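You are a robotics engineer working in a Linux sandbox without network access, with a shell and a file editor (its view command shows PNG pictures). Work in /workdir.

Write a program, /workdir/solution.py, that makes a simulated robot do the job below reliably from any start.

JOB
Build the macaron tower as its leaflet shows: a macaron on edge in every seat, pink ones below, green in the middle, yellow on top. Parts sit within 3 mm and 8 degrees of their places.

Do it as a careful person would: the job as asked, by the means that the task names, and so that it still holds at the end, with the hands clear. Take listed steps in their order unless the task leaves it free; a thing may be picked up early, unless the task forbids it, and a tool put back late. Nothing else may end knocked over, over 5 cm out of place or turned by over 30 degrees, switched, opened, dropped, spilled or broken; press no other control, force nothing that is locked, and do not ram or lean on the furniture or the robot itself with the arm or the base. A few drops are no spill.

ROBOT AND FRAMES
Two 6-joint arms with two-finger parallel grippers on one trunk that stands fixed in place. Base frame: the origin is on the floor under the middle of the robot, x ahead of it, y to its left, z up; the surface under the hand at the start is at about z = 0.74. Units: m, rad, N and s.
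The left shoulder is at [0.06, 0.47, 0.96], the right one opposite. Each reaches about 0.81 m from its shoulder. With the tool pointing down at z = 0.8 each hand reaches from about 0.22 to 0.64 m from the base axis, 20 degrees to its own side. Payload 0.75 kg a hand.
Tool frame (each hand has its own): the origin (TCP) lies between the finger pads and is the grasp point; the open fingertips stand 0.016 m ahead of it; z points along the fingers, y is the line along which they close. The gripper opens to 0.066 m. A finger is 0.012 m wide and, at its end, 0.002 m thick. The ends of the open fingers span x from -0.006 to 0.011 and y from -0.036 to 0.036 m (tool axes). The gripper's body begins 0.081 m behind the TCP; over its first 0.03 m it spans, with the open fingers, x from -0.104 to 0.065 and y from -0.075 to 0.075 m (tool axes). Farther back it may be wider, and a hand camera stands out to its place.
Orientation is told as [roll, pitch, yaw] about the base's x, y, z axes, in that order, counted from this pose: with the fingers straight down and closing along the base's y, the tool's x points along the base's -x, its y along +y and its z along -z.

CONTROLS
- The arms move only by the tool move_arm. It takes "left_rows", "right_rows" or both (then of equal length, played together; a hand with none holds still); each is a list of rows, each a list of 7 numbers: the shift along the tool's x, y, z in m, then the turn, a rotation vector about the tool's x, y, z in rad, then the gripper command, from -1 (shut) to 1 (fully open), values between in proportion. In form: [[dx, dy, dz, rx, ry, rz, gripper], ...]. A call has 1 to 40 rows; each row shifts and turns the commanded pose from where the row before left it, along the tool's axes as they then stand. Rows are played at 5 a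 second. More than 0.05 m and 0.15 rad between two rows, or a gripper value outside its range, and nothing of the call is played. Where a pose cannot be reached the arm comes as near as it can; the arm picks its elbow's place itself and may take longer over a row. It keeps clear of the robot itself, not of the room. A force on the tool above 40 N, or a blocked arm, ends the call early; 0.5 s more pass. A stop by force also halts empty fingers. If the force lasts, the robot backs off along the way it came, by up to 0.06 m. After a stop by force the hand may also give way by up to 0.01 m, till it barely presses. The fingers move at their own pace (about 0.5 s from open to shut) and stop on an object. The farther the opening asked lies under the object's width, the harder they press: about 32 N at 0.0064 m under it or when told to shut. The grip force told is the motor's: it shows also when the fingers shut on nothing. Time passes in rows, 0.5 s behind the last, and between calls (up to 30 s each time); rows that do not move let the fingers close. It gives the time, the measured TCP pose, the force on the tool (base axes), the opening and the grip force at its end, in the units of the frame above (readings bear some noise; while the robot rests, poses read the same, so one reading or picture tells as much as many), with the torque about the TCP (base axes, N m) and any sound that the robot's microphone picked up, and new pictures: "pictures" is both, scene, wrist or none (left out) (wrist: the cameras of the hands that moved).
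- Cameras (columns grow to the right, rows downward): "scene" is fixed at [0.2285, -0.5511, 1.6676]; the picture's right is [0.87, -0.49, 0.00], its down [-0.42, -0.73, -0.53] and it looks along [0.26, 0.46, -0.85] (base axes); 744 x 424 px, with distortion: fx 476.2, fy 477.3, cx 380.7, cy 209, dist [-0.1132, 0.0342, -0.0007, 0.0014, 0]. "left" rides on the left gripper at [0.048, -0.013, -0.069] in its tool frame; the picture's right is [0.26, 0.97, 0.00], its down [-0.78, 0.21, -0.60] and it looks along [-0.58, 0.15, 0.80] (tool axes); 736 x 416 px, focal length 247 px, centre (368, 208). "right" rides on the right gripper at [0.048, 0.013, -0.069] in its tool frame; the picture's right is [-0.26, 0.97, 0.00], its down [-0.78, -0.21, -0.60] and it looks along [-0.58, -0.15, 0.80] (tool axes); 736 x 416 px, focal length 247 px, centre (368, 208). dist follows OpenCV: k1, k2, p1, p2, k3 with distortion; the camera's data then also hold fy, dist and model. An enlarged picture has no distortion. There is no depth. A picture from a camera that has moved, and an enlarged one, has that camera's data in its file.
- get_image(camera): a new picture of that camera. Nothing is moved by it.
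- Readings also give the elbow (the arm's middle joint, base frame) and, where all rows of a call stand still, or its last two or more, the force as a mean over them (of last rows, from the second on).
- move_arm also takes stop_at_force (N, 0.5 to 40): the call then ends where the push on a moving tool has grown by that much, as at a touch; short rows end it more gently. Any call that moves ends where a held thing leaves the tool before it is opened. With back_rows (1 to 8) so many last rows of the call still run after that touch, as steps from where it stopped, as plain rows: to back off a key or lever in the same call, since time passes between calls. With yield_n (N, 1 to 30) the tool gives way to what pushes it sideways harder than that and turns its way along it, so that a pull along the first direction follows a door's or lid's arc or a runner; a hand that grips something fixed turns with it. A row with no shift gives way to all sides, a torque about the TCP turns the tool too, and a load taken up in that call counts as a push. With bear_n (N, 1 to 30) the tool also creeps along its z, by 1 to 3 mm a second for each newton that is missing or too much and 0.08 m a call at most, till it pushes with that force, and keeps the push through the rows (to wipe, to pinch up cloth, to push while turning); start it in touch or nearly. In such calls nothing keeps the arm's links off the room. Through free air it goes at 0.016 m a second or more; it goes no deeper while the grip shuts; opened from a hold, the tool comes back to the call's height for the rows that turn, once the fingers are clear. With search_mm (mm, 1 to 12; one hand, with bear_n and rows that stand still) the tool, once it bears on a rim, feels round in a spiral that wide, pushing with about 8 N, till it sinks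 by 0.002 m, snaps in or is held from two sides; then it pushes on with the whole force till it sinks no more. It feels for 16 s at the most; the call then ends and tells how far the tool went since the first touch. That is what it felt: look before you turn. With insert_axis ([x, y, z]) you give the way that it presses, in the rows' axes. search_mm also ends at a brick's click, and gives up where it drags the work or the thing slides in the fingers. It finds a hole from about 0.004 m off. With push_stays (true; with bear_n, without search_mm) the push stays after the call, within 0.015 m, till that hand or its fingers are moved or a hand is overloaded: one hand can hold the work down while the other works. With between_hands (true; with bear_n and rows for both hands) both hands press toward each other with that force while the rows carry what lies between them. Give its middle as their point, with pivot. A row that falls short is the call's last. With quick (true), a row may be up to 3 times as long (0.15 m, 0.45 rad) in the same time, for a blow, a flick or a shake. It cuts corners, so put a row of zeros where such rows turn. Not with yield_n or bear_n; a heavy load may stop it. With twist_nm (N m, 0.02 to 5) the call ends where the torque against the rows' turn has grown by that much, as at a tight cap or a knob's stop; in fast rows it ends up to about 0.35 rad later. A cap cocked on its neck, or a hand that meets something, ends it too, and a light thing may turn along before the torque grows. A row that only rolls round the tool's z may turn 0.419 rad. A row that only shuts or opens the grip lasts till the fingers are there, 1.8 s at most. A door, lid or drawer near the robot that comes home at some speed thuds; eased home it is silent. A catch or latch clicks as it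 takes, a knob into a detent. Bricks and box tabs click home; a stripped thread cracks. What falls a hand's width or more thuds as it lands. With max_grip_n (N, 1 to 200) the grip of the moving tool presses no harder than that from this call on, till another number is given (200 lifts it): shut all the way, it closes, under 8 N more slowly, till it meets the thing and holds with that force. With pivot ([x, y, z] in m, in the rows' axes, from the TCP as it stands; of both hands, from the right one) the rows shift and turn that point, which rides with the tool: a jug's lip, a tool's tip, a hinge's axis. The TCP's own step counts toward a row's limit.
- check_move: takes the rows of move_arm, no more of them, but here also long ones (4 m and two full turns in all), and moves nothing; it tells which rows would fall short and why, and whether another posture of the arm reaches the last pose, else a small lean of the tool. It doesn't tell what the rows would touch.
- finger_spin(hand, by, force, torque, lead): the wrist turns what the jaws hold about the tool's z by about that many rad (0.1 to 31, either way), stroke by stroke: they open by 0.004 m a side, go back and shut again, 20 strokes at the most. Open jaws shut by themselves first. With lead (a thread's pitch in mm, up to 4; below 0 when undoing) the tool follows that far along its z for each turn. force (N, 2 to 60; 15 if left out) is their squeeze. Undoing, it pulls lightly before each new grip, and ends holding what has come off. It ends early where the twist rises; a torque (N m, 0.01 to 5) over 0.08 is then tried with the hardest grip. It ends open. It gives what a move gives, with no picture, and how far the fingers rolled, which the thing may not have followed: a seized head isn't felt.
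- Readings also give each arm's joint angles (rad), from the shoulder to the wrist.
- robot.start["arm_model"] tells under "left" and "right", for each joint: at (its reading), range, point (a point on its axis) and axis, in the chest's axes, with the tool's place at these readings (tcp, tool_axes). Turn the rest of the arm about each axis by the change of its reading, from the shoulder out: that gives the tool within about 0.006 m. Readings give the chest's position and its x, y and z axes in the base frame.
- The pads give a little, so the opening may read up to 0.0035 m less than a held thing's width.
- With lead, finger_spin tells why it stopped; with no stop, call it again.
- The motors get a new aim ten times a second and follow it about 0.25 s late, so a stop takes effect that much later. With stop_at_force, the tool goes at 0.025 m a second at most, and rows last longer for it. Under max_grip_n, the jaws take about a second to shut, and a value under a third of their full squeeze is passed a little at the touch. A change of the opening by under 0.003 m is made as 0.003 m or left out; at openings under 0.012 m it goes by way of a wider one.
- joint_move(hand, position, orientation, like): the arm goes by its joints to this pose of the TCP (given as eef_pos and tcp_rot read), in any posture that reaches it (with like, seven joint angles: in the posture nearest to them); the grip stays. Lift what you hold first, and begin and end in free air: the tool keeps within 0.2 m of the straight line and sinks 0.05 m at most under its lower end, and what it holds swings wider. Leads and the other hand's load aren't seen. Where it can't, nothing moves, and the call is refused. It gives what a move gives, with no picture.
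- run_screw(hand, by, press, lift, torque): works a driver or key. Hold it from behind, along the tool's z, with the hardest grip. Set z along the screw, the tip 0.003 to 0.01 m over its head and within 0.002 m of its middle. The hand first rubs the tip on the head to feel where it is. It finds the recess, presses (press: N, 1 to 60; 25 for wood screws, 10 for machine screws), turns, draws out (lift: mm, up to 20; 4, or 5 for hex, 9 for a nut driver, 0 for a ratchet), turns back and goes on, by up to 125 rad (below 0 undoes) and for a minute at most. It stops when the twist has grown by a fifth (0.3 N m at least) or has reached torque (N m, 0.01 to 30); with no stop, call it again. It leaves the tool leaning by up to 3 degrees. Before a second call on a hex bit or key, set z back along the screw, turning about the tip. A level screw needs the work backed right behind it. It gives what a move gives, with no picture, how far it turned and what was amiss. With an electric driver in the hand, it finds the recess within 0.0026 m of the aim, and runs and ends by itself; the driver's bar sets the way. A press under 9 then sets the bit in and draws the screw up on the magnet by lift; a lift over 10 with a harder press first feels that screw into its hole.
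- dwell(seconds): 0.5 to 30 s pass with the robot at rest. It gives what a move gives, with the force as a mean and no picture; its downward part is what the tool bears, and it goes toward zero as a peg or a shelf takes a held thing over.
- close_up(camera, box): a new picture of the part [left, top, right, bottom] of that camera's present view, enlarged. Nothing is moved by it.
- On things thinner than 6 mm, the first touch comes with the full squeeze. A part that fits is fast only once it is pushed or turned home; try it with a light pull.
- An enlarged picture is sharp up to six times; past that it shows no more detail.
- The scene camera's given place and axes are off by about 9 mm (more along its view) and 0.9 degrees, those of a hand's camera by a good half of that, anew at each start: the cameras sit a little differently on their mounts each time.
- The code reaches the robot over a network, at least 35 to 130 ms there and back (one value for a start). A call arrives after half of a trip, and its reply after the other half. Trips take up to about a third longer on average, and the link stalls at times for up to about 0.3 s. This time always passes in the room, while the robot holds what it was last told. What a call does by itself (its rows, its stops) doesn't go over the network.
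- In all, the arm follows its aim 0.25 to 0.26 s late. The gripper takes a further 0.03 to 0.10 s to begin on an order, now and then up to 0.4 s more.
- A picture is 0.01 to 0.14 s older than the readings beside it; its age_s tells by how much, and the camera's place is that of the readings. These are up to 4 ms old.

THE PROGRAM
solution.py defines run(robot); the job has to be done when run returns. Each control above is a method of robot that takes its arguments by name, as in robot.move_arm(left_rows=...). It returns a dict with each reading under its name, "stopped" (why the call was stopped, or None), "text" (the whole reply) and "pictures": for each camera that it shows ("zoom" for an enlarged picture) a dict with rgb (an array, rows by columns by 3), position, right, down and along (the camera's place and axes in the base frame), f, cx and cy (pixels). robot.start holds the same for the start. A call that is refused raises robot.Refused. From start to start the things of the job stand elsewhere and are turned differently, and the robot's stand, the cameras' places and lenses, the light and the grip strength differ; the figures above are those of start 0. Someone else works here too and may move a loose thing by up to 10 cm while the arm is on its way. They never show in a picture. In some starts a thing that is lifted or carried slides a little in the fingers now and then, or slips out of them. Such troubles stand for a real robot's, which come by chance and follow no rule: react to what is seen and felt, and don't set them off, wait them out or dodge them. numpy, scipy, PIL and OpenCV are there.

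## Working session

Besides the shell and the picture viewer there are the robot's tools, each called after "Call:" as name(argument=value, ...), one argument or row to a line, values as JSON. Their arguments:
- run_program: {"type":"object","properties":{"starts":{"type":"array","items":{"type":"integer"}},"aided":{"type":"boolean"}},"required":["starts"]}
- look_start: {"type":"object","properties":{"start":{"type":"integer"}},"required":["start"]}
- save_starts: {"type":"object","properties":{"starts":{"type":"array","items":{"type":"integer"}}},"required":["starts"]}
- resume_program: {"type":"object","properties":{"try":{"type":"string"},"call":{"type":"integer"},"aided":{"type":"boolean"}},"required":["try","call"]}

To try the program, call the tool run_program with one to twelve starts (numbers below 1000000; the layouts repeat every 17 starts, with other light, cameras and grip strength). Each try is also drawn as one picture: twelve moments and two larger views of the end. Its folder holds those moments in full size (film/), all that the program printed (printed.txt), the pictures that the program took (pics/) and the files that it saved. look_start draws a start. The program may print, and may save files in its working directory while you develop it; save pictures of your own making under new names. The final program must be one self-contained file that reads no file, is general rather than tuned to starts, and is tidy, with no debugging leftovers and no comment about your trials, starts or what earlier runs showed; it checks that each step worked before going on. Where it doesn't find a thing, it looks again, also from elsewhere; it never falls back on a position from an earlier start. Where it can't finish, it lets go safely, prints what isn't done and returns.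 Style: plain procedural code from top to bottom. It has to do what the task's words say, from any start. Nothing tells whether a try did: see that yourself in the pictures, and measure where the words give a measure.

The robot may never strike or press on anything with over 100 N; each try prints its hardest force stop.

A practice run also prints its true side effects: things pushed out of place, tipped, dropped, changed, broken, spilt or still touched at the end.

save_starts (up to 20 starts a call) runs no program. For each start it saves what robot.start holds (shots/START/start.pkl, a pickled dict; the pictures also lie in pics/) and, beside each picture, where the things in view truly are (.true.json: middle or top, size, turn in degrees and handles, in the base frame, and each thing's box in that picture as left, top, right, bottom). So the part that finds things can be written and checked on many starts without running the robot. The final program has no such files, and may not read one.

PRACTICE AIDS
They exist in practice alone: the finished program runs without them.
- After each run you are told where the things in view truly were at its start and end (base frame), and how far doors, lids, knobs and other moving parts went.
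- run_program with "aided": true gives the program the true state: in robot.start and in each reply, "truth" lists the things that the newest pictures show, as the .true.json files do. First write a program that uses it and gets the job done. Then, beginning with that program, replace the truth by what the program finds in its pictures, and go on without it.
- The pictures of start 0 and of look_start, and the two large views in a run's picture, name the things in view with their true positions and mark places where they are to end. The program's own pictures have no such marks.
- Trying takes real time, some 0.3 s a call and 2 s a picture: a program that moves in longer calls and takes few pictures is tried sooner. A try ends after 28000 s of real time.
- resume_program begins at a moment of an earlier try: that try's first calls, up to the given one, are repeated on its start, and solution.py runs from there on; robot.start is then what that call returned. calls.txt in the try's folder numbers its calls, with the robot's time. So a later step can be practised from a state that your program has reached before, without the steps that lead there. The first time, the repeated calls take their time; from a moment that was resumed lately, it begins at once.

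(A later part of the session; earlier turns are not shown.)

Call:
run_program(
  starts=[4,5,6,7,8,9,10,11,12,13,14,15],
  aided=true,
)

```text
start 4: the program ran to its end; ended at 1165 s after 673 calls; force stops 0; side effects: none; picture: runs/022_start4/film.png
truly, at the start (base frame, m): tower base middle [0.535, 0.028, 0.78], turned 102.0 degrees; middle tier middle [0.739, 0.259, 0.774], turned 90.0 degrees; top tier middle [0.616, -0.228, 0.779], turned -131.0 degrees; macaron middle [0.384, 0.33, 0.768], turned 169.0 degrees; macaron middle [0.364, 0.228, 0.768], turned 169.0 degrees; macaron middle [0.419, 0.271, 0.768], turned 169.0 degrees; macaron middle [0.474, 0.313, 0.768], turned 169.0 degrees; macaron middle [0.464, 0.262, 0.768], turned 169.0 degrees; macaron middle [0.392, -0.273, 0.768], turned -170.0 degrees; macaron middle [0.428, -0.214, 0.768], turned -170.0 degrees; macaron middle [0.446, -0.316, 0.768], turned -170.0 degrees; macaron middle [0.491, -0.309, 0.768], turned -170.0 degrees; macaron middle [0.374, 0.279, 0.768], turned 169.0 degrees; macaron middle [0.41, 0.22, 0.768], turned 169.0 degrees; macaron middle [0.455, 0.211, 0.768], turned 169.0 degrees; macaron middle [0.383, -0.222, 0.768], turned -170.0 degrees
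truly, at the end (base frame, m): tower base middle [0.349, 0.006, 0.78], turned 110.0 degrees; middle tier middle [0.349, 0.007, 0.842], turned 110.0 degrees; top tier middle [0.349, 0.007, 0.903], turned -129.0 degrees; macaron middle [0.387, 0.073, 0.779], turned 44.0 degrees; macaron middle [0.335, 0.082, 0.779], turned 116.0 degrees; macaron middle [0.289, 0.056, 0.778], turned 140.0 degrees; macaron middle [0.271, 0.005, 0.779], turned -163.0 degrees; macaron middle [0.421, 0.033, 0.778], turned 17.0 degrees; macaron middle [0.422, -0.02, 0.778], turned 42.0 degrees; macaron middle [0.388, -0.061, 0.779], turned -40.0 degrees; macaron middle [0.29, -0.044, 0.779], turned 173.0 degrees; macaron middle [0.336, -0.07, 0.779], turned -92.0 degrees; macaron middle [0.33, 0.057, 0.834], turned 110.0 degrees; macaron middle [0.383, 0.048, 0.834], turned 48.0 degrees; macaron middle [0.296, 0.016, 0.834], turned 170.0 degrees; macaron middle [0.314, -0.034, 0.834], turned -130.0 degrees
  48      MOVED tower base [0.535, 0.028, 0.78] 102.0 -> [0.369, 0.013, 0.78] 111.0 0
  49      MOVED tower base [0.369, 0.013, 0.78] 111.0 -> [0.352, 0.007, 0.78] 110.0 0
 350      MOVED middle tier [0.739, 0.259, 0.774] 90.0 -> [0.735, 0.261, 0.776] 90.0 1
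 351      MOVED middle tier [0.735, 0.261, 0.776] 90.0 -> [0.74, 0.258, 0.814] 90.0 0
 355      MOVED middle tier [0.741, 0.257, 0.817] 90.0 -> [0.353, 0.0, 0.879] 110.0 1
 357      MOVED middle tier [0.353, 0.0, 0.879] 110.0 -> [0.35, 0.007, 0.857] 110.0 0
 567      MOVED top tier [0.616, -0.227, 0.819] -131.0 -> [0.342, 0.017, 0.939] -129.0 2
 569      MOVED top tier [0.342, 0.017, 0.939] -129.0 -> [0.35, 0.009, 0.921] -129.0 0
 670 1165s END 
   TRUE tower base [0.349, 0.006, 0.78] 110.0 0
   TRUE middle tier [0.349, 0.007, 0.842] 110.0 0
   TRUE top tier [0.349, 0.007, 0.903] -129.0 0
   TRUE macarons 13 ['b 0.7/80', 'b 1.0/80', 'b 1.2/80', 'b 1.2/80', 'b 1.2/80', 'b 1.4/80', 'b 1.5/80', 'b 1.6/80', 'b 1.8/80', 'm 0.9/80', 'm 0.9/80', 'm 1.3/80', 'm 1.3/80']
The tower is built.
real 1678 s, cpu 246 s

start 5: the program ran to its end; ended at 647 s after 346 calls; force stops 0; side effects: tower mid is still touched; picture: runs/022_start5/film.png
truly, at the start (base frame, m): tower base middle [0.422, 0.065, 0.78], turned 63.0 degrees; middle tier middle [0.758, 0.362, 0.774], turned -45.0 degrees; top tier middle [0.661, -0.202, 0.779], turned 88.0 degrees; macaron middle [0.493, 0.401, 0.768], turned 176.0 degrees; macaron middle [0.486, 0.297, 0.768], turned 176.0 degrees; macaron middle [0.535, 0.346, 0.768], turned 176.0 degrees; macaron middle [0.585, 0.395, 0.768], turned 176.0 degrees; macaron middle [0.581, 0.343, 0.768], turned 176.0 degrees; macaron middle [0.464, -0.233, 0.768], turned 175.0 degrees; macaron middle [0.514, -0.185, 0.768], turned 175.0 degrees; macaron middle [0.505, -0.288, 0.768], turned 175.0 degrees; macaron middle [0.551, -0.292, 0.768], turned 175.0 degrees; macaron middle [0.489, 0.349, 0.768], turned 176.0 degrees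; macaron middle [0.532, 0.294, 0.768], turned 176.0 degrees; macaron middle [0.578, 0.291, 0.768], turned 176.0 degrees; macaron middle [0.468, -0.181, 0.768], turned 175.0 degrees
truly, at the end (base frame, m): tower base middle [0.339, 0.006, 0.78], turned 58.0 degrees; middle tier middle [0.431, 0.109, 0.875], turned -51.0 degrees; top tier middle [0.661, -0.202, 0.779], turned 88.0 degrees; macaron middle [0.391, 0.064, 0.779], turned 72.0 degrees; macaron middle [0.342, 0.083, 0.778], turned 88.0 degrees; macaron middle [0.291, 0.066, 0.779], turned 145.0 degrees; macaron middle [0.263, 0.021, 0.778], turned 166.0 degrees; macaron middle [0.416, 0.017, 0.779], turned -14.0 degrees; macaron middle [0.405, -0.035, 0.779], turned -20.0 degrees; macaron middle [0.364, -0.068, 0.778], turned -78.0 degrees; macaron middle [0.271, -0.031, 0.779], turned -142.0 degrees; macaron middle [0.311, -0.066, 0.778], turned -114.0 degrees; macaron middle [0.489, 0.349, 0.768], turned 176.0 degrees; macaron middle [0.532, 0.294, 0.768], turned 90.0 degrees; macaron middle [0.578, 0.291, 0.768], turned 90.0 degrees; macaron middle [0.468, -0.181, 0.768], turned 175.0 degrees
  43      MOVED tower base [0.422, 0.065, 0.78] 63.0 -> [0.341, 0.006, 0.78] 58.0 0
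 323      MOVED middle tier [0.759, 0.363, 0.813] -46.0 -> [0.324, 0.009, 0.884] -57.0 4
 325      MOVED middle tier [0.324, 0.009, 0.883] -57.0 -> [0.34, 0.007, 0.854] -61.0 1
 339      MOVED middle tier [0.339, 0.006, 0.864] -62.0 -> [0.433, 0.108, 0.878] -50.0 6
 343  641s TIER FAILED 0.0279 [434.9 119.6 889.6 | 13.8 138.1 -11.6] 
   TRUE tower base [0.339, 0.006, 0.78] 58.0 0
   TRUE middle tier [0.431, 0.109, 0.875] -51.0 6
   TRUE top tier [0.661, -0.202, 0.779] 88.0 0
   TRUE macarons 13 ['?? [0.468, -0.181, 0.768] 175.0 tilt 90', '?? [0.489, 0.349, 0.768] 176.0 tilt 90', '?? [0.532, 0.294, 0.768] 90.0 tilt 90', '?? [0.578, 0.291, 0.768] 90.0 tilt 90', 'b 0.7/80', 'b 0.8/80', 'b 0.9/80', 'b 1.1/80', 'b 1.3/80', 'b 1.5/80', 'b 1.6/80', 'b 1.7/80', 'b 1.9/80']
Not done: the middle tier, the green macarons, the top tier, the yellow macarons
real 1082 s, cpu 162 s

start 6: the program ran to its end; ended at 451 s after 233 calls; force stops 0; side effects: none; picture: runs/022_start6/film.png
truly, at the start (base frame, m): tower base middle [0.556, -0.035, 0.78], turned 112.0 degrees; middle tier middle [0.775, 0.236, 0.774], turned -98.0 degrees; top tier middle [0.684, -0.322, 0.779], turned 69.0 degrees; macaron middle [0.454, 0.29, 0.768], turned 180.0 degrees; macaron middle [0.454, 0.186, 0.768], turned 180.0 degrees; macaron middle [0.5, 0.238, 0.768], turned 180.0 degrees; macaron middle [0.546, 0.29, 0.768], turned 180.0 degrees; macaron middle [0.546, 0.238, 0.768], turned 180.0 degrees; macaron middle [0.407, -0.287, 0.768], turned 158.0 degrees; macaron middle [0.469, -0.256, 0.768], turned 158.0 degrees; macaron middle [0.43, -0.352, 0.768], turned 158.0 degrees; macaron middle [0.473, -0.369, 0.768], turned 158.0 degrees; macaron middle [0.454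, 0.238, 0.768], turned 180.0 degrees; macaron middle [0.5, 0.186, 0.768], turned 180.0 degrees; macaron middle [0.546, 0.186, 0.768], turned 180.0 degrees; macaron middle [0.426, -0.239, 0.768], turned 158.0 degrees
truly, at the end (base frame, m): tower base middle [0.349, 0.003, 0.78], turned 113.0 degrees; middle tier middle [0.775, 0.236, 0.774], turned -98.0 degrees; top tier middle [0.684, -0.322, 0.779], turned 69.0 degrees; macaron middle [0.384, 0.073, 0.779], turned 17.0 degrees; macaron middle [0.331, 0.079, 0.779], turned 122.0 degrees; macaron middle [0.287, 0.05, 0.779], turned 129.0 degrees; macaron middle [0.42, 0.034, 0.778], turned 28.0 degrees; macaron middle [0.423, -0.019, 0.779], turned -33.0 degrees; macaron middle [0.469, -0.256, 0.768], turned 155.0 degrees; macaron middle [0.43, -0.352, 0.768], turned 155.0 degrees; macaron middle [0.473, -0.369, 0.768], turned 155.0 degrees; macaron middle [0.454, 0.238, 0.768], turned 90.0 degrees; macaron middle [0.5, 0.186, 0.768], turned 90.0 degrees; macaron middle [0.546, 0.186, 0.768], turned 90.0 degrees; macaron middle [0.426, -0.239, 0.768], turned 155.0 degrees; macaron middle [0.45, -0.304, 0.768], turned 155.0 degrees
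  44      MOVED tower base [0.556, -0.035, 0.78] 112.0 -> [0.394, -0.012, 0.78] 113.0 0
  45      MOVED tower base [0.394, -0.012, 0.78] 113.0 -> [0.355, 0.001, 0.78] 113.0 0
  46      MOVED tower base [0.355, 0.001, 0.78] 113.0 -> [0.349, 0.003, 0.78] 113.0 0
 230  450s BADLY SEATED 
   TRUE tower base [0.349, 0.003, 0.78] 113.0 0
   TRUE middle tier [0.775, 0.236, 0.774] -98.0 0
   TRUE top tier [0.684, -0.322, 0.779] 69.0 0
   TRUE macarons 14 ['?? [0.426, -0.239, 0.768] 155.0 tilt 90', '?? [0.43, -0.352, 0.768] 155.0 tilt 90', '?? [0.45, -0.304, 0.768] 155.0 tilt 90', '?? [0.454, 0.238, 0.768] 90.0 tilt 90', '?? [0.469, -0.256, 0.768] 155.0 tilt 90', '?? [0.473, -0.369, 0.768] 155.0 tilt 90', '?? [0.5, 0.186, 0.768] 90.0 tilt 90', '?? [0.546, 0.18
Not done: the pink macarons, the middle tier, the green macarons, the top tier, the yellow macarons
real 842 s, cpu 119 s

start 7: the program ran to its end; ended at 526 s after 281 calls; force stops 0; side effects: none; picture: runs/022_start7/film.png
truly, at the start (base frame, m): tower base middle [0.414, -0.11, 0.78], turned 168.0 degrees; middle tier middle [0.699, 0.169, 0.774], turned -66.0 degrees; top tier middle [0.68, -0.373, 0.779], turned 78.0 degrees; macaron middle [0.462, 0.228, 0.768], turned 179.0 degrees; macaron middle [0.46, 0.124, 0.768], turned 179.0 degrees; macaron middle [0.507, 0.175, 0.768], turned 179.0 degrees; macaron middle [0.554, 0.226, 0.768], turned 179.0 degrees; macaron middle [0.553, 0.174, 0.768], turned 179.0 degrees; macaron middle [0.397, -0.346, 0.768], turned -176.0 degrees; macaron middle [0.439, -0.29, 0.768], turned -176.0 degrees; macaron middle [0.447, -0.394, 0.768], turned -176.0 degrees; macaron middle [0.493, -0.391, 0.768], turned -176.0 degrees; macaron middle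 [0.461, 0.176, 0.768], turned 179.0 degrees; macaron middle [0.506, 0.123, 0.768], turned 179.0 degrees; macaron middle [0.552, 0.122, 0.768], turned 179.0 degrees; macaron middle [0.394, -0.294, 0.768], turned -176.0 degrees
truly, at the end (base frame, m): tower base middle [0.346, -0.106, 0.78], turned 172.0 degrees; middle tier middle [0.699, 0.169, 0.774], turned -66.0 degrees; top tier middle [0.68, -0.373, 0.779], turned 78.0 degrees; macaron middle [0.305, -0.04, 0.778], turned -161.0 degrees; macaron middle [0.356, -0.029, 0.779], turned 35.0 degrees; macaron middle [0.403, -0.054, 0.779], turned -24.0 degrees; macaron middle [0.425, -0.103, 0.779], turned -69.0 degrees; macaron middle [0.272, -0.082, 0.779], turned -140.0 degrees; macaron middle [0.274, -0.136, 0.779], turned -138.0 degrees; macaron middle [0.439, -0.29, 0.768], turned 180.0 degrees; macaron middle [0.447, -0.394, 0.768], turned 180.0 degrees; macaron middle [0.493, -0.391, 0.768], turned 180.0 degrees; macaron middle [0.461, 0.176, 0.768], turned 168.0 degrees; macaron middle [0.506, 0.123, 0.768], turned -1.0 degrees; macaron middle [0.552, 0.122, 0.768], turned 179.0 degrees; macaron middle [0.394, -0.294, 0.768], turned 180.0 degrees
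  42      MOVED tower base [0.413, -0.109, 0.78] 168.0 -> [0.342, -0.023, 0.78] 173.0 0
  43      MOVED tower base [0.342, -0.023, 0.78] 173.0 -> [0.336, -0.019, 0.78] 173.0 0
  58      MOVED tower base [0.336, -0.019, 0.78] 173.0 -> [0.346, -0.106, 0.78] 172.0 0
 278  524s BADLY SEATED 
   TRUE tower base [0.346, -0.106, 0.78] 172.0 0
   TRUE middle tier [0.699, 0.169, 0.774] -66.0 0
   TRUE top tier [0.68, -0.373, 0.779] 78.0 0
   TRUE macarons 13 ['?? [0.394, -0.294, 0.768] 180.0 tilt 90', '?? [0.439, -0.29, 0.768] 180.0 tilt 90', '?? [0.447, -0.394, 0.768] 180.0 tilt 90', '?? [0.461, 0.176, 0.768] 168.0 tilt 90', '?? [0.493, -0.391, 0.768] 180.0 tilt 90', '?? [0.506, 0.123, 0.768] -1.0 tilt 90', '?? [0.552, 0.122, 0.768] 179.0 tilt 90', 'b 0.8/80', '
Not done: the pink macarons, the middle tier, the green macarons, the top tier, the yellow macarons
real 923 s, cpu 136 s

start 8: the program ran to its end; ended at 1182 s after 656 calls; force stops 0; side effects: none; picture: runs/022_start8/film.png
truly, at the start (base frame, m): tower base middle [0.371, -0.058, 0.78], turned -94.0 degrees; middle tier middle [0.707, 0.233, 0.774], turned -84.0 degrees; top tier middle [0.613, -0.268, 0.779], turned -127.0 degrees; macaron middle [0.401, 0.29, 0.768], turned 162.0 degrees; macaron middle [0.369, 0.191, 0.768], turned 162.0 degrees; macaron middle [0.429, 0.226, 0.768], turned 162.0 degrees; macaron middle [0.489, 0.262, 0.768], turned 162.0 degrees; macaron middle [0.473, 0.212, 0.768], turned 162.0 degrees; macaron middle [0.36, -0.333, 0.768], turned -149.0 degrees; macaron middle [0.373, -0.264, 0.768], turned -149.0 degrees; macaron middle [0.426, -0.354, 0.768], turned -149.0 degrees; macaron middle [0.466, -0.331, 0.768], turned -149.0 degrees; macaron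 middle [0.385, 0.24, 0.768], turned 162.0 degrees; macaron middle [0.413, 0.177, 0.768], turned 162.0 degrees; macaron middle [0.457, 0.163, 0.768], turned 162.0 degrees; macaron middle [0.334, -0.288, 0.768], turned -149.0 degrees
truly, at the end (base frame, m): tower base middle [0.347, -0.011, 0.78], turned -94.0 degrees; middle tier middle [0.347, -0.01, 0.842], turned 148.0 degrees; top tier middle [0.347, -0.011, 0.903], turned -93.0 degrees; macaron middle [0.39, 0.054, 0.779], turned 19.0 degrees; macaron middle [0.339, 0.066, 0.779], turned 79.0 degrees; macaron middle [0.291, 0.043, 0.778], turned 136.0 degrees; macaron middle [0.27, -0.006, 0.778], turned 176.0 degrees; macaron middle [0.421, 0.011, 0.778], turned 16.0 degrees; macaron middle [0.418, -0.042, 0.778], turned -30.0 degrees; macaron middle [0.382, -0.081, 0.779], turned -49.0 degrees; macaron middle [0.285, -0.057, 0.778], turned -144.0 degrees; macaron middle [0.329, -0.086, 0.778], turned -104.0 degrees; macaron middle [0.349, 0.043, 0.834], turned 88.0 degrees; macaron middle [0.302, 0.018, 0.834], turned 154.0 degrees; macaron middle [0.394, 0.015, 0.834], turned 28.0 degrees; macaron middle [0.3, -0.035, 0.835], turned -99.0 degrees
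  41      MOVED tower base [0.371, -0.058, 0.78] -94.0 -> [0.352, -0.015, 0.78] -94.0 0
  42      MOVED tower base [0.352, -0.015, 0.78] -94.0 -> [0.347, -0.011, 0.78] -94.0 0
 332      MOVED middle tier [0.709, 0.233, 0.816] -84.0 -> [0.348, -0.017, 0.875] 146.0 3
 334      MOVED middle tier [0.348, -0.017, 0.874] 146.0 -> [0.346, -0.01, 0.854] 147.0 1
 544      MOVED top tier [0.612, -0.268, 0.819] -128.0 -> [0.351, -0.001, 0.942] -90.0 0
 546      MOVED top tier [0.351, -0.001, 0.941] -90.0 -> [0.347, -0.01, 0.919] -92.0 0
 653 1182s END 
   TRUE tower base [0.347, -0.011, 0.78] -94.0 0
   TRUE middle tier [0.347, -0.01, 0.842] 148.0 0
   TRUE top tier [0.347, -0.011, 0.903] -93.0 0
   TRUE macarons 13 ['b 0.9/80', 'b 0.9/80', 'b 1.0/80', 'b 1.1/80', 'b 1.3/80', 'b 1.5/80', 'b 1.6/80', 'b 1.6/80', 'b 1.6/80', 'm 1.3/80', 'm 1.3/80', 'm 1.5/80', 'm 1.5/80']
The tower is built.
real 1702 s, cpu 260 s

start 9: the program ran to its end; ended at 871 s after 463 calls; force stops 0; side effects: none; picture: runs/022_start9/film.png
truly, at the start (base frame, m): tower base middle [0.606, 0.098, 0.78], turned 168.0 degrees; middle tier middle [0.758, 0.41, 0.774], turned -95.0 degrees; top tier middle [0.663, -0.217, 0.779], turned -7.0 degrees; macaron middle [0.483, 0.384, 0.768], turned -178.0 degrees; macaron middle [0.486, 0.28, 0.768], turned -178.0 degrees; macaron middle [0.53, 0.334, 0.768], turned -178.0 degrees; macaron middle [0.575, 0.387, 0.768], turned -178.0 degrees; macaron middle [0.576, 0.335, 0.768], turned -178.0 degrees; macaron middle [0.38, -0.138, 0.768], turned 176.0 degrees; macaron middle [0.43, -0.09, 0.768], turned 176.0 degrees; macaron middle [0.422, -0.194, 0.768], turned 176.0 degrees; macaron middle [0.468, -0.197, 0.768], turned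 176.0 degrees; macaron middle [0.484, 0.332, 0.768], turned -178.0 degrees; macaron middle [0.532, 0.282, 0.768], turned -178.0 degrees; macaron middle [0.578, 0.283, 0.768], turned -178.0 degrees; macaron middle [0.384, -0.086, 0.768], turned 176.0 degrees
truly, at the end (base frame, m): tower base middle [0.346, 0.08, 0.78], turned 177.0 degrees; middle tier middle [0.347, 0.08, 0.842], turned -63.0 degrees; top tier middle [0.663, -0.217, 0.779], turned -7.0 degrees; macaron middle [0.299, 0.142, 0.778], turned 127.0 degrees; macaron middle [0.35, 0.157, 0.778], turned 87.0 degrees; macaron middle [0.399, 0.137, 0.779], turned 37.0 degrees; macaron middle [0.423, 0.089, 0.778], turned 7.0 degrees; macaron middle [0.271, 0.097, 0.778], turned 167.0 degrees; macaron middle [0.277, 0.044, 0.779], turned 139.0 degrees; macaron middle [0.316, 0.008, 0.778], turned -118.0 degrees; macaron middle [0.412, 0.037, 0.779], turned 38.0 degrees; macaron middle [0.369, 0.006, 0.779], turned -8.0 degrees; macaron middle [0.322, 0.127, 0.834], turned 117.0 degrees; macaron middle [0.376, 0.124, 0.835], turned 29.0 degrees; macaron middle [0.293, 0.082, 0.835], turned 167.0 degrees; macaron middle [0.454, -0.027, 0.751], turned -2.0 degrees
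  38      MOVED tower base [0.606, 0.098, 0.78] 168.0 -> [0.431, 0.092, 0.78] 177.0 0
  39      MOVED tower base [0.431, 0.092, 0.78] 177.0 -> [0.349, 0.081, 0.78] 177.0 0
 337      MOVED middle tier [0.758, 0.411, 0.775] -95.0 -> [0.753, 0.412, 0.776] -95.0 1
 338      MOVED middle tier [0.753, 0.412, 0.776] -95.0 -> [0.758, 0.412, 0.814] -95.0 0
 342      MOVED middle tier [0.759, 0.412, 0.817] -95.0 -> [0.328, 0.079, 0.88] -61.0 2
 344      MOVED middle tier [0.328, 0.079, 0.879] -61.0 -> [0.346, 0.08, 0.858] -63.0 0
 347      MOVED middle tier [0.345, 0.081, 0.859] -63.0 -> [0.346, 0.077, 0.861] -63.0 0
 460  870s !!! stopped in row 8 (right hand): the held thing left the tool; the commanded pose is now the measured one ['stopped in row 8 (right hand): the held thing left the tool; the commanded pose is now the measured one'] 
 460  870s LOST 0 [380.8 -71.2 943.9 | -178.1 17.7 -1.4] 
   TRUE tower base [0.346, 0.08, 0.78] 177.0 0
   TRUE middle tier [0.347, 0.08, 0.842] -63.0 0
   TRUE top tier [0.663, -0.217, 0.779] -7.0 0
   TRUE macarons 13 ['?? [0.454, -0.027, 0.751] -2.0 tilt 0', 'b 0.5/80', 'b 0.7/80', 'b 0.9/80', 'b 0.9/80', 'b 1.1/80', 'b 1.1/80', 'b 1.2/80', 'b 1.5/80', 'b 1.7/80', 'm 1.1/80', 'm 1.6/80', 'm 1.9/80']
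Not done: the green macarons, the top tier, the yellow macarons
real 1285 s, cpu 177 s

start 10: the program ran to its end; ended at 1226 s after 673 calls; force stops 0; side effects: none; picture: runs/022_start10/film.png
truly, at the start (base frame, m): tower base middle [0.477, 0.12, 0.78], turned 102.0 degrees; middle tier middle [0.794, 0.4, 0.774], turned 94.0 degrees; top tier middle [0.653, -0.143, 0.779], turned -88.0 degrees; macaron middle [0.399, 0.398, 0.768], turned -159.0 degrees; macaron middle [0.436, 0.301, 0.768], turned -159.0 degrees; macaron middle [0.46, 0.366, 0.768], turned -159.0 degrees; macaron middle [0.484, 0.431, 0.768], turned -159.0 degrees; macaron middle [0.503, 0.383, 0.768], turned -159.0 degrees; macaron middle [0.415, -0.164, 0.768], turned -171.0 degrees; macaron middle [0.453, -0.106, 0.768], turned -171.0 degrees; macaron middle [0.468, -0.209, 0.768], turned -171.0 degrees; macaron middle [0.514, -0.202, 0.768], turned -172.0 degrees; macaron middle [0.418, 0.349, 0.768], turned -159.0 degrees; macaron middle [0.479, 0.317, 0.768], turned -159.0 degrees; macaron middle [0.522, 0.334, 0.768], turned -159.0 degrees; macaron middle [0.407, -0.113, 0.768], turned -171.0 degrees
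truly, at the end (base frame, m): tower base middle [0.349, 0.043, 0.78], turned 98.0 degrees; middle tier middle [0.349, 0.044, 0.842], turned 99.0 degrees; top tier middle [0.349, 0.043, 0.903], turned -17.0 degrees; macaron middle [0.4, 0.101, 0.779], turned -1.0 degrees; macaron middle [0.351, 0.121, 0.779], turned 69.0 degrees; macaron middle [0.301, 0.104, 0.778], turned 128.0 degrees; macaron middle [0.273, 0.059, 0.778], turned 164.0 degrees; macaron middle [0.426, 0.055, 0.778], turned 15.0 degrees; macaron middle [0.415, 0.003, 0.778], turned -37.0 degrees; macaron middle [0.374, -0.03, 0.779], turned -124.0 degrees; macaron middle [0.281, 0.006, 0.778], turned -148.0 degrees; macaron middle [0.32, -0.029, 0.779], turned -88.0 degrees; macaron middle [0.34, 0.096, 0.835], turned 141.0 degrees; macaron middle [0.391, 0.077, 0.834], turned 39.0 degrees; macaron middle [0.299, 0.063, 0.834], turned 159.0 degrees; macaron middle [0.399, 0.025, 0.835], turned 17.0 degrees
  43      MOVED tower base [0.477, 0.12, 0.78] 102.0 -> [0.353, 0.046, 0.78] 99.0 0
  44      MOVED tower base [0.353, 0.046, 0.78] 99.0 -> [0.349, 0.043, 0.78] 98.0 0
 318      MOVED middle tier [0.794, 0.399, 0.774] 94.0 -> [0.79, 0.398, 0.775] 94.0 1
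 323      MOVED middle tier [0.792, 0.398, 0.811] 93.0 -> [0.338, 0.055, 0.881] 103.0 3
 325      MOVED middle tier [0.338, 0.055, 0.881] 102.0 -> [0.35, 0.044, 0.858] 99.0 0
 513      MOVED top tier [0.652, -0.144, 0.819] -89.0 -> [0.352, 0.046, 0.941] -17.0 1
 515      MOVED top tier [0.352, 0.046, 0.941] -17.0 -> [0.349, 0.043, 0.919] -20.0 0
 614      MOVED top tier [0.348, 0.042, 0.904] -21.0 -> [0.346, 0.039, 0.905] -21.0 8
 616      MOVED top tier [0.347, 0.04, 0.904] -21.0 -> [0.345, 0.035, 0.905] -22.0 13
 617      MOVED top tier [0.345, 0.035, 0.905] -22.0 -> [0.348, 0.042, 0.904] -23.0 4
 624      MOVED top tier [0.349, 0.043, 0.903] -21.0 -> [0.348, 0.04, 0.904] -20.0 7
 627      MOVED top tier [0.348, 0.042, 0.904] -21.0 -> [0.346, 0.037, 0.905] -21.0 12
 629      MOVED top tier [0.346, 0.037, 0.905] -21.0 -> [0.349, 0.043, 0.903] -20.0 0
 670 1224s BADLY SEATED 
   TRUE tower base [0.349, 0.043, 0.78] 98.0 0
   TRUE middle tier [0.349, 0.044, 0.842] 99.0 0
   TRUE top tier [0.349, 0.043, 0.903] -17.0 0
   TRUE macarons 13 ['b 0.9/80', 'b 0.9/80', 'b 1.0/80', 'b 1.0/80', 'b 1.4/80', 'b 1.4/80', 'b 1.6/80', 'b 1.8/80', 'b 1.8/80', 'm 1.1/80', 'm 1.1/80', 'm 1.4/80', 'm 1.9/80']
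Not done: the yellow macarons
real 1758 s, cpu 258 s

start 11: the program ran to its end; ended at 1230 s after 715 calls; force stops 0; side effects: none; picture: runs/022_start11/film.png
truly, at the start (base frame, m): tower base middle [0.505, 0.0, 0.78], turned 168.0 degrees; middle tier middle [0.746, 0.31, 0.774], turned -175.0 degrees; top tier middle [0.691, -0.218, 0.779], turned -93.0 degrees; macaron middle [0.455, 0.325, 0.768], turned -179.0 degrees; macaron middle [0.456, 0.221, 0.768], turned -179.0 degrees; macaron middle [0.502, 0.273, 0.768], turned -179.0 degrees; macaron middle [0.547, 0.326, 0.768], turned -179.0 degrees; macaron middle [0.548, 0.274, 0.768], turned -179.0 degrees; macaron middle [0.488, -0.264, 0.768], turned -175.0 degrees; macaron middle [0.529, -0.209, 0.768], turned -175.0 degrees; macaron middle [0.539, -0.312, 0.768], turned -175.0 degrees; macaron middle [0.585, -0.308, 0.768], turned -175.0 degrees; macaron middle [0.456, 0.273, 0.768], turned -179.0 degrees; macaron middle [0.502, 0.221, 0.768], turned -179.0 degrees; macaron middle [0.548, 0.222, 0.768], turned -179.0 degrees; macaron middle [0.484, -0.213, 0.768], turned -175.0 degrees
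truly, at the end (base frame, m): tower base middle [0.353, -0.012, 0.78], turned 163.0 degrees; middle tier middle [0.353, -0.012, 0.842], turned 43.0 degrees; top tier middle [0.352, -0.011, 0.903], turned -76.0 degrees; macaron middle [0.322, 0.059, 0.778], turned 113.0 degrees; macaron middle [0.375, 0.062, 0.778], turned 73.0 degrees; macaron middle [0.417, 0.03, 0.778], turned -26.0 degrees; macaron middle [0.43, -0.021, 0.779], turned -56.0 degrees; macaron middle [0.284, 0.023, 0.779], turned 141.0 degrees; macaron middle [0.277, -0.03, 0.778], turned -167.0 degrees; macaron middle [0.306, -0.074, 0.778], turned -127.0 degrees; macaron middle [0.406, -0.069, 0.779], turned -25.0 degrees; macaron middle [0.357, -0.09, 0.779], turned -30.0 degrees; macaron middle [0.341, 0.04, 0.834], turned 103.0 degrees; macaron middle [0.392, 0.025, 0.835], turned 10.0 degrees; macaron middle [0.302, 0.004, 0.835], turned -148.0 degrees; macaron middle [0.404, -0.027, 0.835], turned -35.0 degrees
  47      MOVED tower base [0.505, 0.0, 0.78] 168.0 -> [0.358, -0.014, 0.78] 163.0 0
  48      MOVED tower base [0.358, -0.014, 0.78] 163.0 -> [0.353, -0.012, 0.78] 163.0 0
 361      MOVED middle tier [0.746, 0.309, 0.774] -175.0 -> [0.739, 0.311, 0.775] -175.0 1
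 362      MOVED middle tier [0.739, 0.311, 0.775] -175.0 -> [0.744, 0.31, 0.812] -174.0 1
 366      MOVED middle tier [0.745, 0.31, 0.815] -174.0 -> [0.344, -0.002, 0.877] 49.0 0
 368      MOVED middle tier [0.344, -0.002, 0.876] 49.0 -> [0.352, -0.014, 0.856] 43.0 1
 593      MOVED top tier [0.694, -0.218, 0.82] -93.0 -> [0.372, -0.008, 0.938] -72.0 1
 595      MOVED top tier [0.373, -0.008, 0.938] -72.0 -> [0.353, -0.011, 0.917] -77.0 1
 675 1167s !!! None ['right hand out of reach, approached as far as the arm can: row 15 (row 15: the arm is stretched; short by 0.01 m and 0.052 rad)'] 
 712 1230s END 
   TRUE tower base [0.353, -0.012, 0.78] 163.0 0
   TRUE middle tier [0.353, -0.012, 0.842] 43.0 0
   TRUE top tier [0.352, -0.011, 0.903] -76.0 0
   TRUE macarons 13 ['b 0.5/80', 'b 0.7/80', 'b 0.8/80', 'b 0.9/80', 'b 1.1/80', 'b 1.2/80', 'b 1.4/80', 'b 1.5/80', 'b 2.0/80', 'm 1.0/80', 'm 1.2/80', 'm 1.2/80', 'm 1.5/80']
The tower is built.
real 1719 s, cpu 252 s

start 12: the program ran to its end; ended at 1225 s after 694 calls; force stops 0; side effects: none; picture: runs/022_start12/film.png
truly, at the start (base frame, m): tower base middle [0.42, 0.065, 0.78], turned 20.0 degrees; middle tier middle [0.689, 0.325, 0.774], turned 126.0 degrees; top tier middle [0.618, -0.205, 0.779], turned -117.0 degrees; macaron middle [0.383, 0.378, 0.768], turned -180.0 degrees; macaron middle [0.383, 0.274, 0.768], turned -180.0 degrees; macaron middle [0.429, 0.326, 0.768], turned 180.0 degrees; macaron middle [0.475, 0.378, 0.768], turned -180.0 degrees; macaron middle [0.475, 0.326, 0.768], turned -180.0 degrees; macaron middle [0.404, -0.196, 0.768], turned 178.0 degrees; macaron middle [0.452, -0.146, 0.768], turned 178.0 degrees; macaron middle [0.447, -0.25,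 0.768], turned 178.0 degrees; macaron middle [0.493, -0.252, 0.768], turned 178.0 degrees; macaron middle [0.383, 0.326, 0.768], turned -180.0 degrees; macaron middle [0.429, 0.274, 0.768], turned 180.0 degrees; macaron middle [0.475, 0.274, 0.768], turned -180.0 degrees; macaron middle [0.406, -0.144, 0.768], turned 178.0 degrees
truly, at the end (base frame, m): tower base middle [0.347, 0.012, 0.78], turned 22.0 degrees; middle tier middle [0.347, 0.011, 0.842], turned 23.0 degrees; top tier middle [0.347, 0.011, 0.903], turned -95.0 degrees; macaron middle [0.295, 0.069, 0.779], turned 113.0 degrees; macaron middle [0.344, 0.089, 0.779], turned 71.0 degrees; macaron middle [0.394, 0.073, 0.779], turned 5.0 degrees; macaron middle [0.422, 0.028, 0.779], turned 33.0 degrees; macaron middle [0.27, 0.022, 0.779], turned -169.0 degrees; macaron middle [0.281, -0.03, 0.778], turned -148.0 degrees; macaron middle [0.323, -0.062, 0.778], turned -108.0 degrees; macaron middle [0.415, -0.025, 0.779], turned -52.0 degrees; macaron middle [0.376, -0.06, 0.778], turned -68.0 degrees; macaron middle [0.353, 0.065, 0.835], turned 83.0 degrees; macaron middle [0.304, 0.044, 0.834], turned 143.0 degrees; macaron middle [0.396, 0.033, 0.835], turned 34.0 degrees; macaron middle [0.298, -0.01, 0.834], turned -150.0 degrees
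  48      MOVED tower base [0.42, 0.065, 0.78] 20.0 -> [0.347, 0.012, 0.78] 22.0 0
 337      MOVED middle tier [0.691, 0.322, 0.814] 125.0 -> [0.346, 0.023, 0.87] 21.0 1
 339      MOVED middle tier [0.346, 0.023, 0.87] 21.0 -> [0.348, 0.012, 0.86] 23.0 1
 568      MOVED top tier [0.619, -0.204, 0.817] -117.0 -> [0.34, 0.003, 0.93] -100.0 1
 570      MOVED top tier [0.34, 0.003, 0.93] -100.0 -> [0.349, 0.009, 0.922] -97.0 0
 691 1224s END 
   TRUE tower base [0.347, 0.012, 0.78] 22.0 0
   TRUE middle tier [0.347, 0.011, 0.842] 23.0 0
   TRUE top tier [0.347, 0.011, 0.903] -95.0 0
   TRUE macarons 13 ['b 0.9/80', 'b 0.9/80', 'b 1.0/80', 'b 1.2/80', 'b 1.3/80', 'b 1.4/80', 'b 1.5/80', 'b 1.6/80', 'b 1.8/80', 'm 0.7/80', 'm 0.8/80', 'm 1.2/80', 'm 1.4/80']
The tower is built.
real 1734 s, cpu 244 s

start 13: the program ran to its end; ended at 1140 s after 639 calls; force stops 0; side effects: none; picture: runs/022_start13/film.png
truly, at the start (base frame, m): tower base middle [0.569, 0.046, 0.78], turned 4.0 degrees; middle tier middle [0.695, 0.317, 0.774], turned -88.0 degrees; top tier middle [0.678, -0.155, 0.779], turned -93.0 degrees; macaron middle [0.446, 0.376, 0.768], turned 171.0 degrees; macaron middle [0.429, 0.273, 0.768], turned 171.0 degrees; macaron middle [0.483, 0.317, 0.768], turned 171.0 degrees; macaron middle [0.537, 0.361, 0.768], turned 171.0 degrees; macaron middle [0.528, 0.31, 0.768], turned 171.0 degrees; macaron middle [0.482, -0.215, 0.768], turned -179.0 degrees; macaron middle [0.527, -0.162, 0.768], turned -179.0 degrees; macaron middle [0.53, -0.266, 0.768], turned -179.0 degrees; macaron middle [0.576, -0.265, 0.768], turned -179.0 degrees; macaron middle [0.438, 0.325, 0.768], turned 171.0 degrees; macaron middle [0.475, 0.266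, 0.768], turned 171.0 degrees; macaron middle [0.52, 0.259, 0.768], turned 171.0 degrees; macaron middle [0.481, -0.163, 0.768], turned -179.0 degrees
truly, at the end (base frame, m): tower base middle [0.356, 0.007, 0.78], turned 8.0 degrees; middle tier middle [0.356, 0.006, 0.842], turned -113.0 degrees; top tier middle [0.356, 0.006, 0.903], turned 10.0 degrees; macaron middle [0.32, 0.075, 0.778], turned 119.0 degrees; macaron middle [0.372, 0.082, 0.779], turned 69.0 degrees; macaron middle [0.417, 0.055, 0.778], turned 38.0 degrees; macaron middle [0.434, 0.004, 0.779], turned -53.0 degrees; macaron middle [0.284, 0.035, 0.779], turned 149.0 degrees; macaron middle [0.283, -0.018, 0.778], turned -162.0 degrees; macaron middle [0.315, -0.06, 0.779], turned -122.0 degrees; macaron middle [0.414, -0.045, 0.778], turned -44.0 degrees; macaron middle [0.367, -0.07, 0.778], turned -74.0 degrees; macaron middle [0.377, 0.056, 0.834], turned 67.0 degrees; macaron middle [0.324, 0.049, 0.835], turned -175.0 degrees; macaron middle [0.409, 0.013, 0.835], turned -24.0 degrees; macaron middle [0.303, 0.0, 0.835], turned 170.0 degrees
  48      MOVED tower base [0.569, 0.046, 0.78] 4.0 -> [0.416, 0.024, 0.78] 8.0 0
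  49      MOVED tower base [0.416, 0.024, 0.78] 8.0 -> [0.363, 0.01, 0.78] 8.0 0
  50      MOVED tower base [0.363, 0.01, 0.78] 8.0 -> [0.356, 0.007, 0.78] 8.0 0
 315      MOVED middle tier [0.695, 0.317, 0.774] -88.0 -> [0.648, 0.265, 0.774] -87.0 0
 340      MOVED middle tier [0.652, 0.264, 0.816] -86.0 -> [0.368, 0.001, 0.872] -118.0 0
 342      MOVED middle tier [0.368, 0.001, 0.872] -118.0 -> [0.357, 0.008, 0.859] -112.0 1
 535      MOVED top tier [0.677, -0.155, 0.819] -94.0 -> [0.336, -0.005, 0.94] 5.0 2
 537      MOVED top tier [0.336, -0.005, 0.94] 5.0 -> [0.356, 0.006, 0.917] 7.0 0
 636 1140s END 
   TRUE tower base [0.356, 0.007, 0.78] 8.0 0
   TRUE middle tier [0.356, 0.006, 0.842] -113.0 0
   TRUE top tier [0.356, 0.006, 0.903] 10.0 0
   TRUE macarons 16 ['b 0.6/80', 'b 0.8/80', 'b 0.8/80', 'b 0.9/80', 'b 1.0/80', 'b 1.6/80', 'b 1.6/80', 'b 1.8/80', 'b 1.9/80', 'm 0.6/80', 'm 1.0/80', 'm 1.2/80', 'm 1.2/80', 'm 1.3/80', 't 0.7/80', 't 1.3/80']
The tower is built.
real 1648 s, cpu 244 s

start 14: the program ran to its end; ended at 1143 s after 599 calls; force stops 0; side effects: none; picture: runs/022_start14/film.png
truly, at the start (base frame, m): tower base middle [0.513, 0.128, 0.78], turned -105.0 degrees; middle tier middle [0.727, 0.387, 0.774], turned 101.0 degrees; top tier middle [0.613, -0.158, 0.779], turned 1.0 degrees; macaron middle [0.444, 0.44, 0.768], turned 172.0 degrees; macaron middle [0.43, 0.337, 0.768], turned 172.0 degrees; macaron middle [0.482, 0.382, 0.768], turned 172.0 degrees; macaron middle [0.535, 0.428, 0.768], turned 172.0 degrees; macaron middle [0.528, 0.376, 0.768], turned 172.0 degrees; macaron middle [0.413, -0.134, 0.768], turned -173.0 degrees; macaron middle [0.452, -0.076, 0.768], turned -173.0 degrees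; macaron middle [0.465, -0.18, 0.768], turned -173.0 degrees; macaron middle [0.51, -0.174, 0.768], turned -173.0 degrees; macaron middle [0.437, 0.388, 0.768], turned 172.0 degrees; macaron middle [0.475, 0.331, 0.768], turned 172.0 degrees; macaron middle [0.521, 0.325, 0.768], turned 172.0 degrees; macaron middle [0.406, -0.082, 0.768], turned -173.0 degrees
truly, at the end (base frame, m): tower base middle [0.345, 0.078, 0.78], turned -107.0 degrees; middle tier middle [0.346, 0.079, 0.842], turned -107.0 degrees; top tier middle [0.346, 0.079, 0.903], turned 15.0 degrees; macaron middle [0.303, 0.143, 0.779], turned 114.0 degrees; macaron middle [0.354, 0.155, 0.779], turned 60.0 degrees; macaron middle [0.402, 0.132, 0.779], turned 43.0 degrees; macaron middle [0.423, 0.083, 0.779], turned -9.0 degrees; macaron middle [0.271, 0.1, 0.779], turned 152.0 degrees; macaron middle [0.274, 0.047, 0.779], turned -172.0 degrees; macaron middle [0.311, 0.009, 0.779], turned -103.0 degrees; macaron middle [0.362, 0.13, 0.834], turned 64.0 degrees; macaron middle [0.31, 0.118, 0.834], turned 133.0 degrees; macaron middle [0.398, 0.091, 0.834], turned 13.0 degrees; macaron middle [0.294, 0.066, 0.834], turned 132.0 degrees; macaron middle [0.33, 0.027, 0.834], turned -30.0 degrees; macaron middle [0.369, 0.101, 0.89], turned 45.0 degrees
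  38      MOVED tower base [0.513, 0.128, 0.78] -105.0 -> [0.353, 0.083, 0.78] -106.0 0
  39      MOVED tower base [0.353, 0.083, 0.78] -106.0 -> [0.345, 0.078, 0.78] -107.0 0
 300      MOVED middle tier [0.727, 0.388, 0.815] 101.0 -> [0.333, 0.086, 0.881] -102.0 2
 302      MOVED middle tier [0.333, 0.086, 0.881] -102.0 -> [0.345, 0.079, 0.857] -106.0 0
 480      MOVED top tier [0.613, -0.158, 0.779] 1.0 -> [0.677, -0.197, 0.779] 1.0 0
 506      MOVED top tier [0.678, -0.197, 0.82] 1.0 -> [0.358, 0.081, 0.943] 14.0 2
 508      MOVED top tier [0.358, 0.082, 0.943] 14.0 -> [0.347, 0.078, 0.919] 13.0 0
 596 1142s !!! stopped in row 1 (right hand): the held thing left the tool; the commanded pose is now the measured one ['stopped in row 1 (right hand): the held thing left the tool; the commanded pose is now the measured one'] 
 596 1142s LOST 0.0281 [492.6 -72.0 812.9 | 114.4 129.9 11.4] 
   TRUE tower base [0.345, 0.078, 0.78] -107.0 0
   TRUE middle tier [0.346, 0.079, 0.842] -107.0 0
   TRUE top tier [0.346, 0.079, 0.903] 15.0 0
   TRUE macarons 13 ['b 0.7/80', 'b 1.0/80', 'b 1.1/80', 'b 1.1/80', 'b 1.3/80', 'b 1.4/80', 'b 1.9/80', 'm 0.5/80', 'm 1.2/80', 'm 1.2/80', 'm 1.4/80', 'm 1.5/80', 't 1.1/80']
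Not done: the yellow macarons
real 1618 s, cpu 232 s

start 15: the program ran to its end; ended at 827 s after 448 calls; force stops 0; side effects: none; picture: runs/022_start15/film.png
truly, at the start (base frame, m): tower base middle [0.498, 0.001, 0.78], turned -79.0 degrees; middle tier middle [0.625, 0.284, 0.774], turned 35.0 degrees; top tier middle [0.637, -0.263, 0.779], turned 15.0 degrees; macaron middle [0.384, 0.335, 0.768], turned 158.0 degrees; macaron middle [0.346, 0.239, 0.768], turned 158.0 degrees; macaron middle [0.408, 0.27, 0.768], turned 158.0 degrees; macaron middle [0.47, 0.301, 0.768], turned 158.0 degrees; macaron middle [0.45, 0.253, 0.768], turned 158.0 degrees; macaron middle [0.424, -0.24, 0.768], turned 169.0 degrees; macaron middle [0.479, -0.198, 0.768], turned 169.0 degrees; macaron middle [0.459, -0.3, 0.768], turned 169.0 degrees; macaron middle [0.504, -0.309, 0.768], turned 169.0 degrees; macaron middle [0.365, 0.287, 0.768], turned 158.0 degrees; macaron middle [0.388, 0.222, 0.768], turned 158.0 degrees; macaron middle [0.431, 0.204, 0.768], turned 158.0 degrees; macaron middle [0.434, -0.189, 0.768], turned 169.0 degrees
truly, at the end (base frame, m): tower base middle [0.342, -0.005, 0.78], turned -78.0 degrees; middle tier middle [0.342, -0.006, 0.842], turned 42.0 degrees; top tier middle [0.637, -0.263, 0.779], turned 15.0 degrees; macaron middle [0.366, 0.069, 0.778], turned 72.0 degrees; macaron middle [0.408, 0.036, 0.779], turned 36.0 degrees; macaron middle [0.419, -0.016, 0.779], turned -66.0 degrees; macaron middle [0.273, 0.031, 0.779], turned 161.0 degrees; macaron middle [0.266, -0.022, 0.779], turned 163.0 degrees; macaron middle [0.294, -0.066, 0.779], turned -158.0 degrees; macaron middle [0.394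, -0.062, 0.779], turned -14.0 degrees; macaron middle [0.345, -0.083, 0.779], turned -103.0 degrees; macaron middle [0.331, 0.047, 0.834], turned 112.0 degrees; macaron middle [0.382, 0.03, 0.834], turned 33.0 degrees; macaron middle [0.405, 0.119, 0.751], turned 138.0 degrees; macaron middle [0.434, -0.189, 0.768], turned -12.0 degrees; macaron middle [0.469, -0.249, 0.768], turned -12.0 degrees
  53      MOVED tower base [0.498, 0.001, 0.78] -79.0 -> [0.349, -0.008, 0.78] -78.0 0
  54      MOVED tower base [0.349, -0.008, 0.78] -78.0 -> [0.342, -0.005, 0.78] -78.0 0
 341      MOVED middle tier [0.626, 0.284, 0.774] 35.0 -> [0.62, 0.286, 0.775] 35.0 1
 346      MOVED middle tier [0.624, 0.284, 0.811] 35.0 -> [0.357, -0.015, 0.887] 41.0 2
 348      MOVED middle tier [0.357, -0.015, 0.887] 41.0 -> [0.343, -0.006, 0.859] 43.0 0
 360      MOVED middle tier [0.344, -0.008, 0.854] 42.0 -> [0.34, 0.0, 0.858] 42.0 2
 362      MOVED middle tier [0.34, 0.0, 0.858] 42.0 -> [0.345, -0.006, 0.857] 42.0 1
 445  826s !!! stopped in row 7 (left hand): the held thing left the tool; the commanded pose is now the measured one ['heard: thud', 'stopped in row 7 (left hand): the held thing left the tool; the commanded pose is now the measured one'] 
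 445  826s LOST 0 [426.1 190.4 945.8 | -27.3 -176.9 -0.6] 
   TRUE tower base [0.342, -0.005, 0.78] -78.0 0
   TRUE middle tier [0.342, -0.006, 0.842] 42.0 0
   TRUE top tier [0.637, -0.263, 0.779] 15.0 0
   TRUE macarons 14 ['?? [0.405, 0.119, 0.751] 138.0 tilt 180', '?? [0.434, -0.189, 0.768] -12.0 tilt 90', '?? [0.469, -0.249, 0.768] -12.0 tilt 90', 'b 0.6/80', 'b 0.8/80', 'b 0.9/80', 'b 0.9/80', 'b 1.0/80', 'b 1.0/80', 'b 1.1/80', 'b 1.4/80', 'b 1.8/80', 'm 0.6/80', 'm 0.8/80']
Not done: the green macarons, the top tier, the yellow macarons
real 1271 s, cpu 182 s
```

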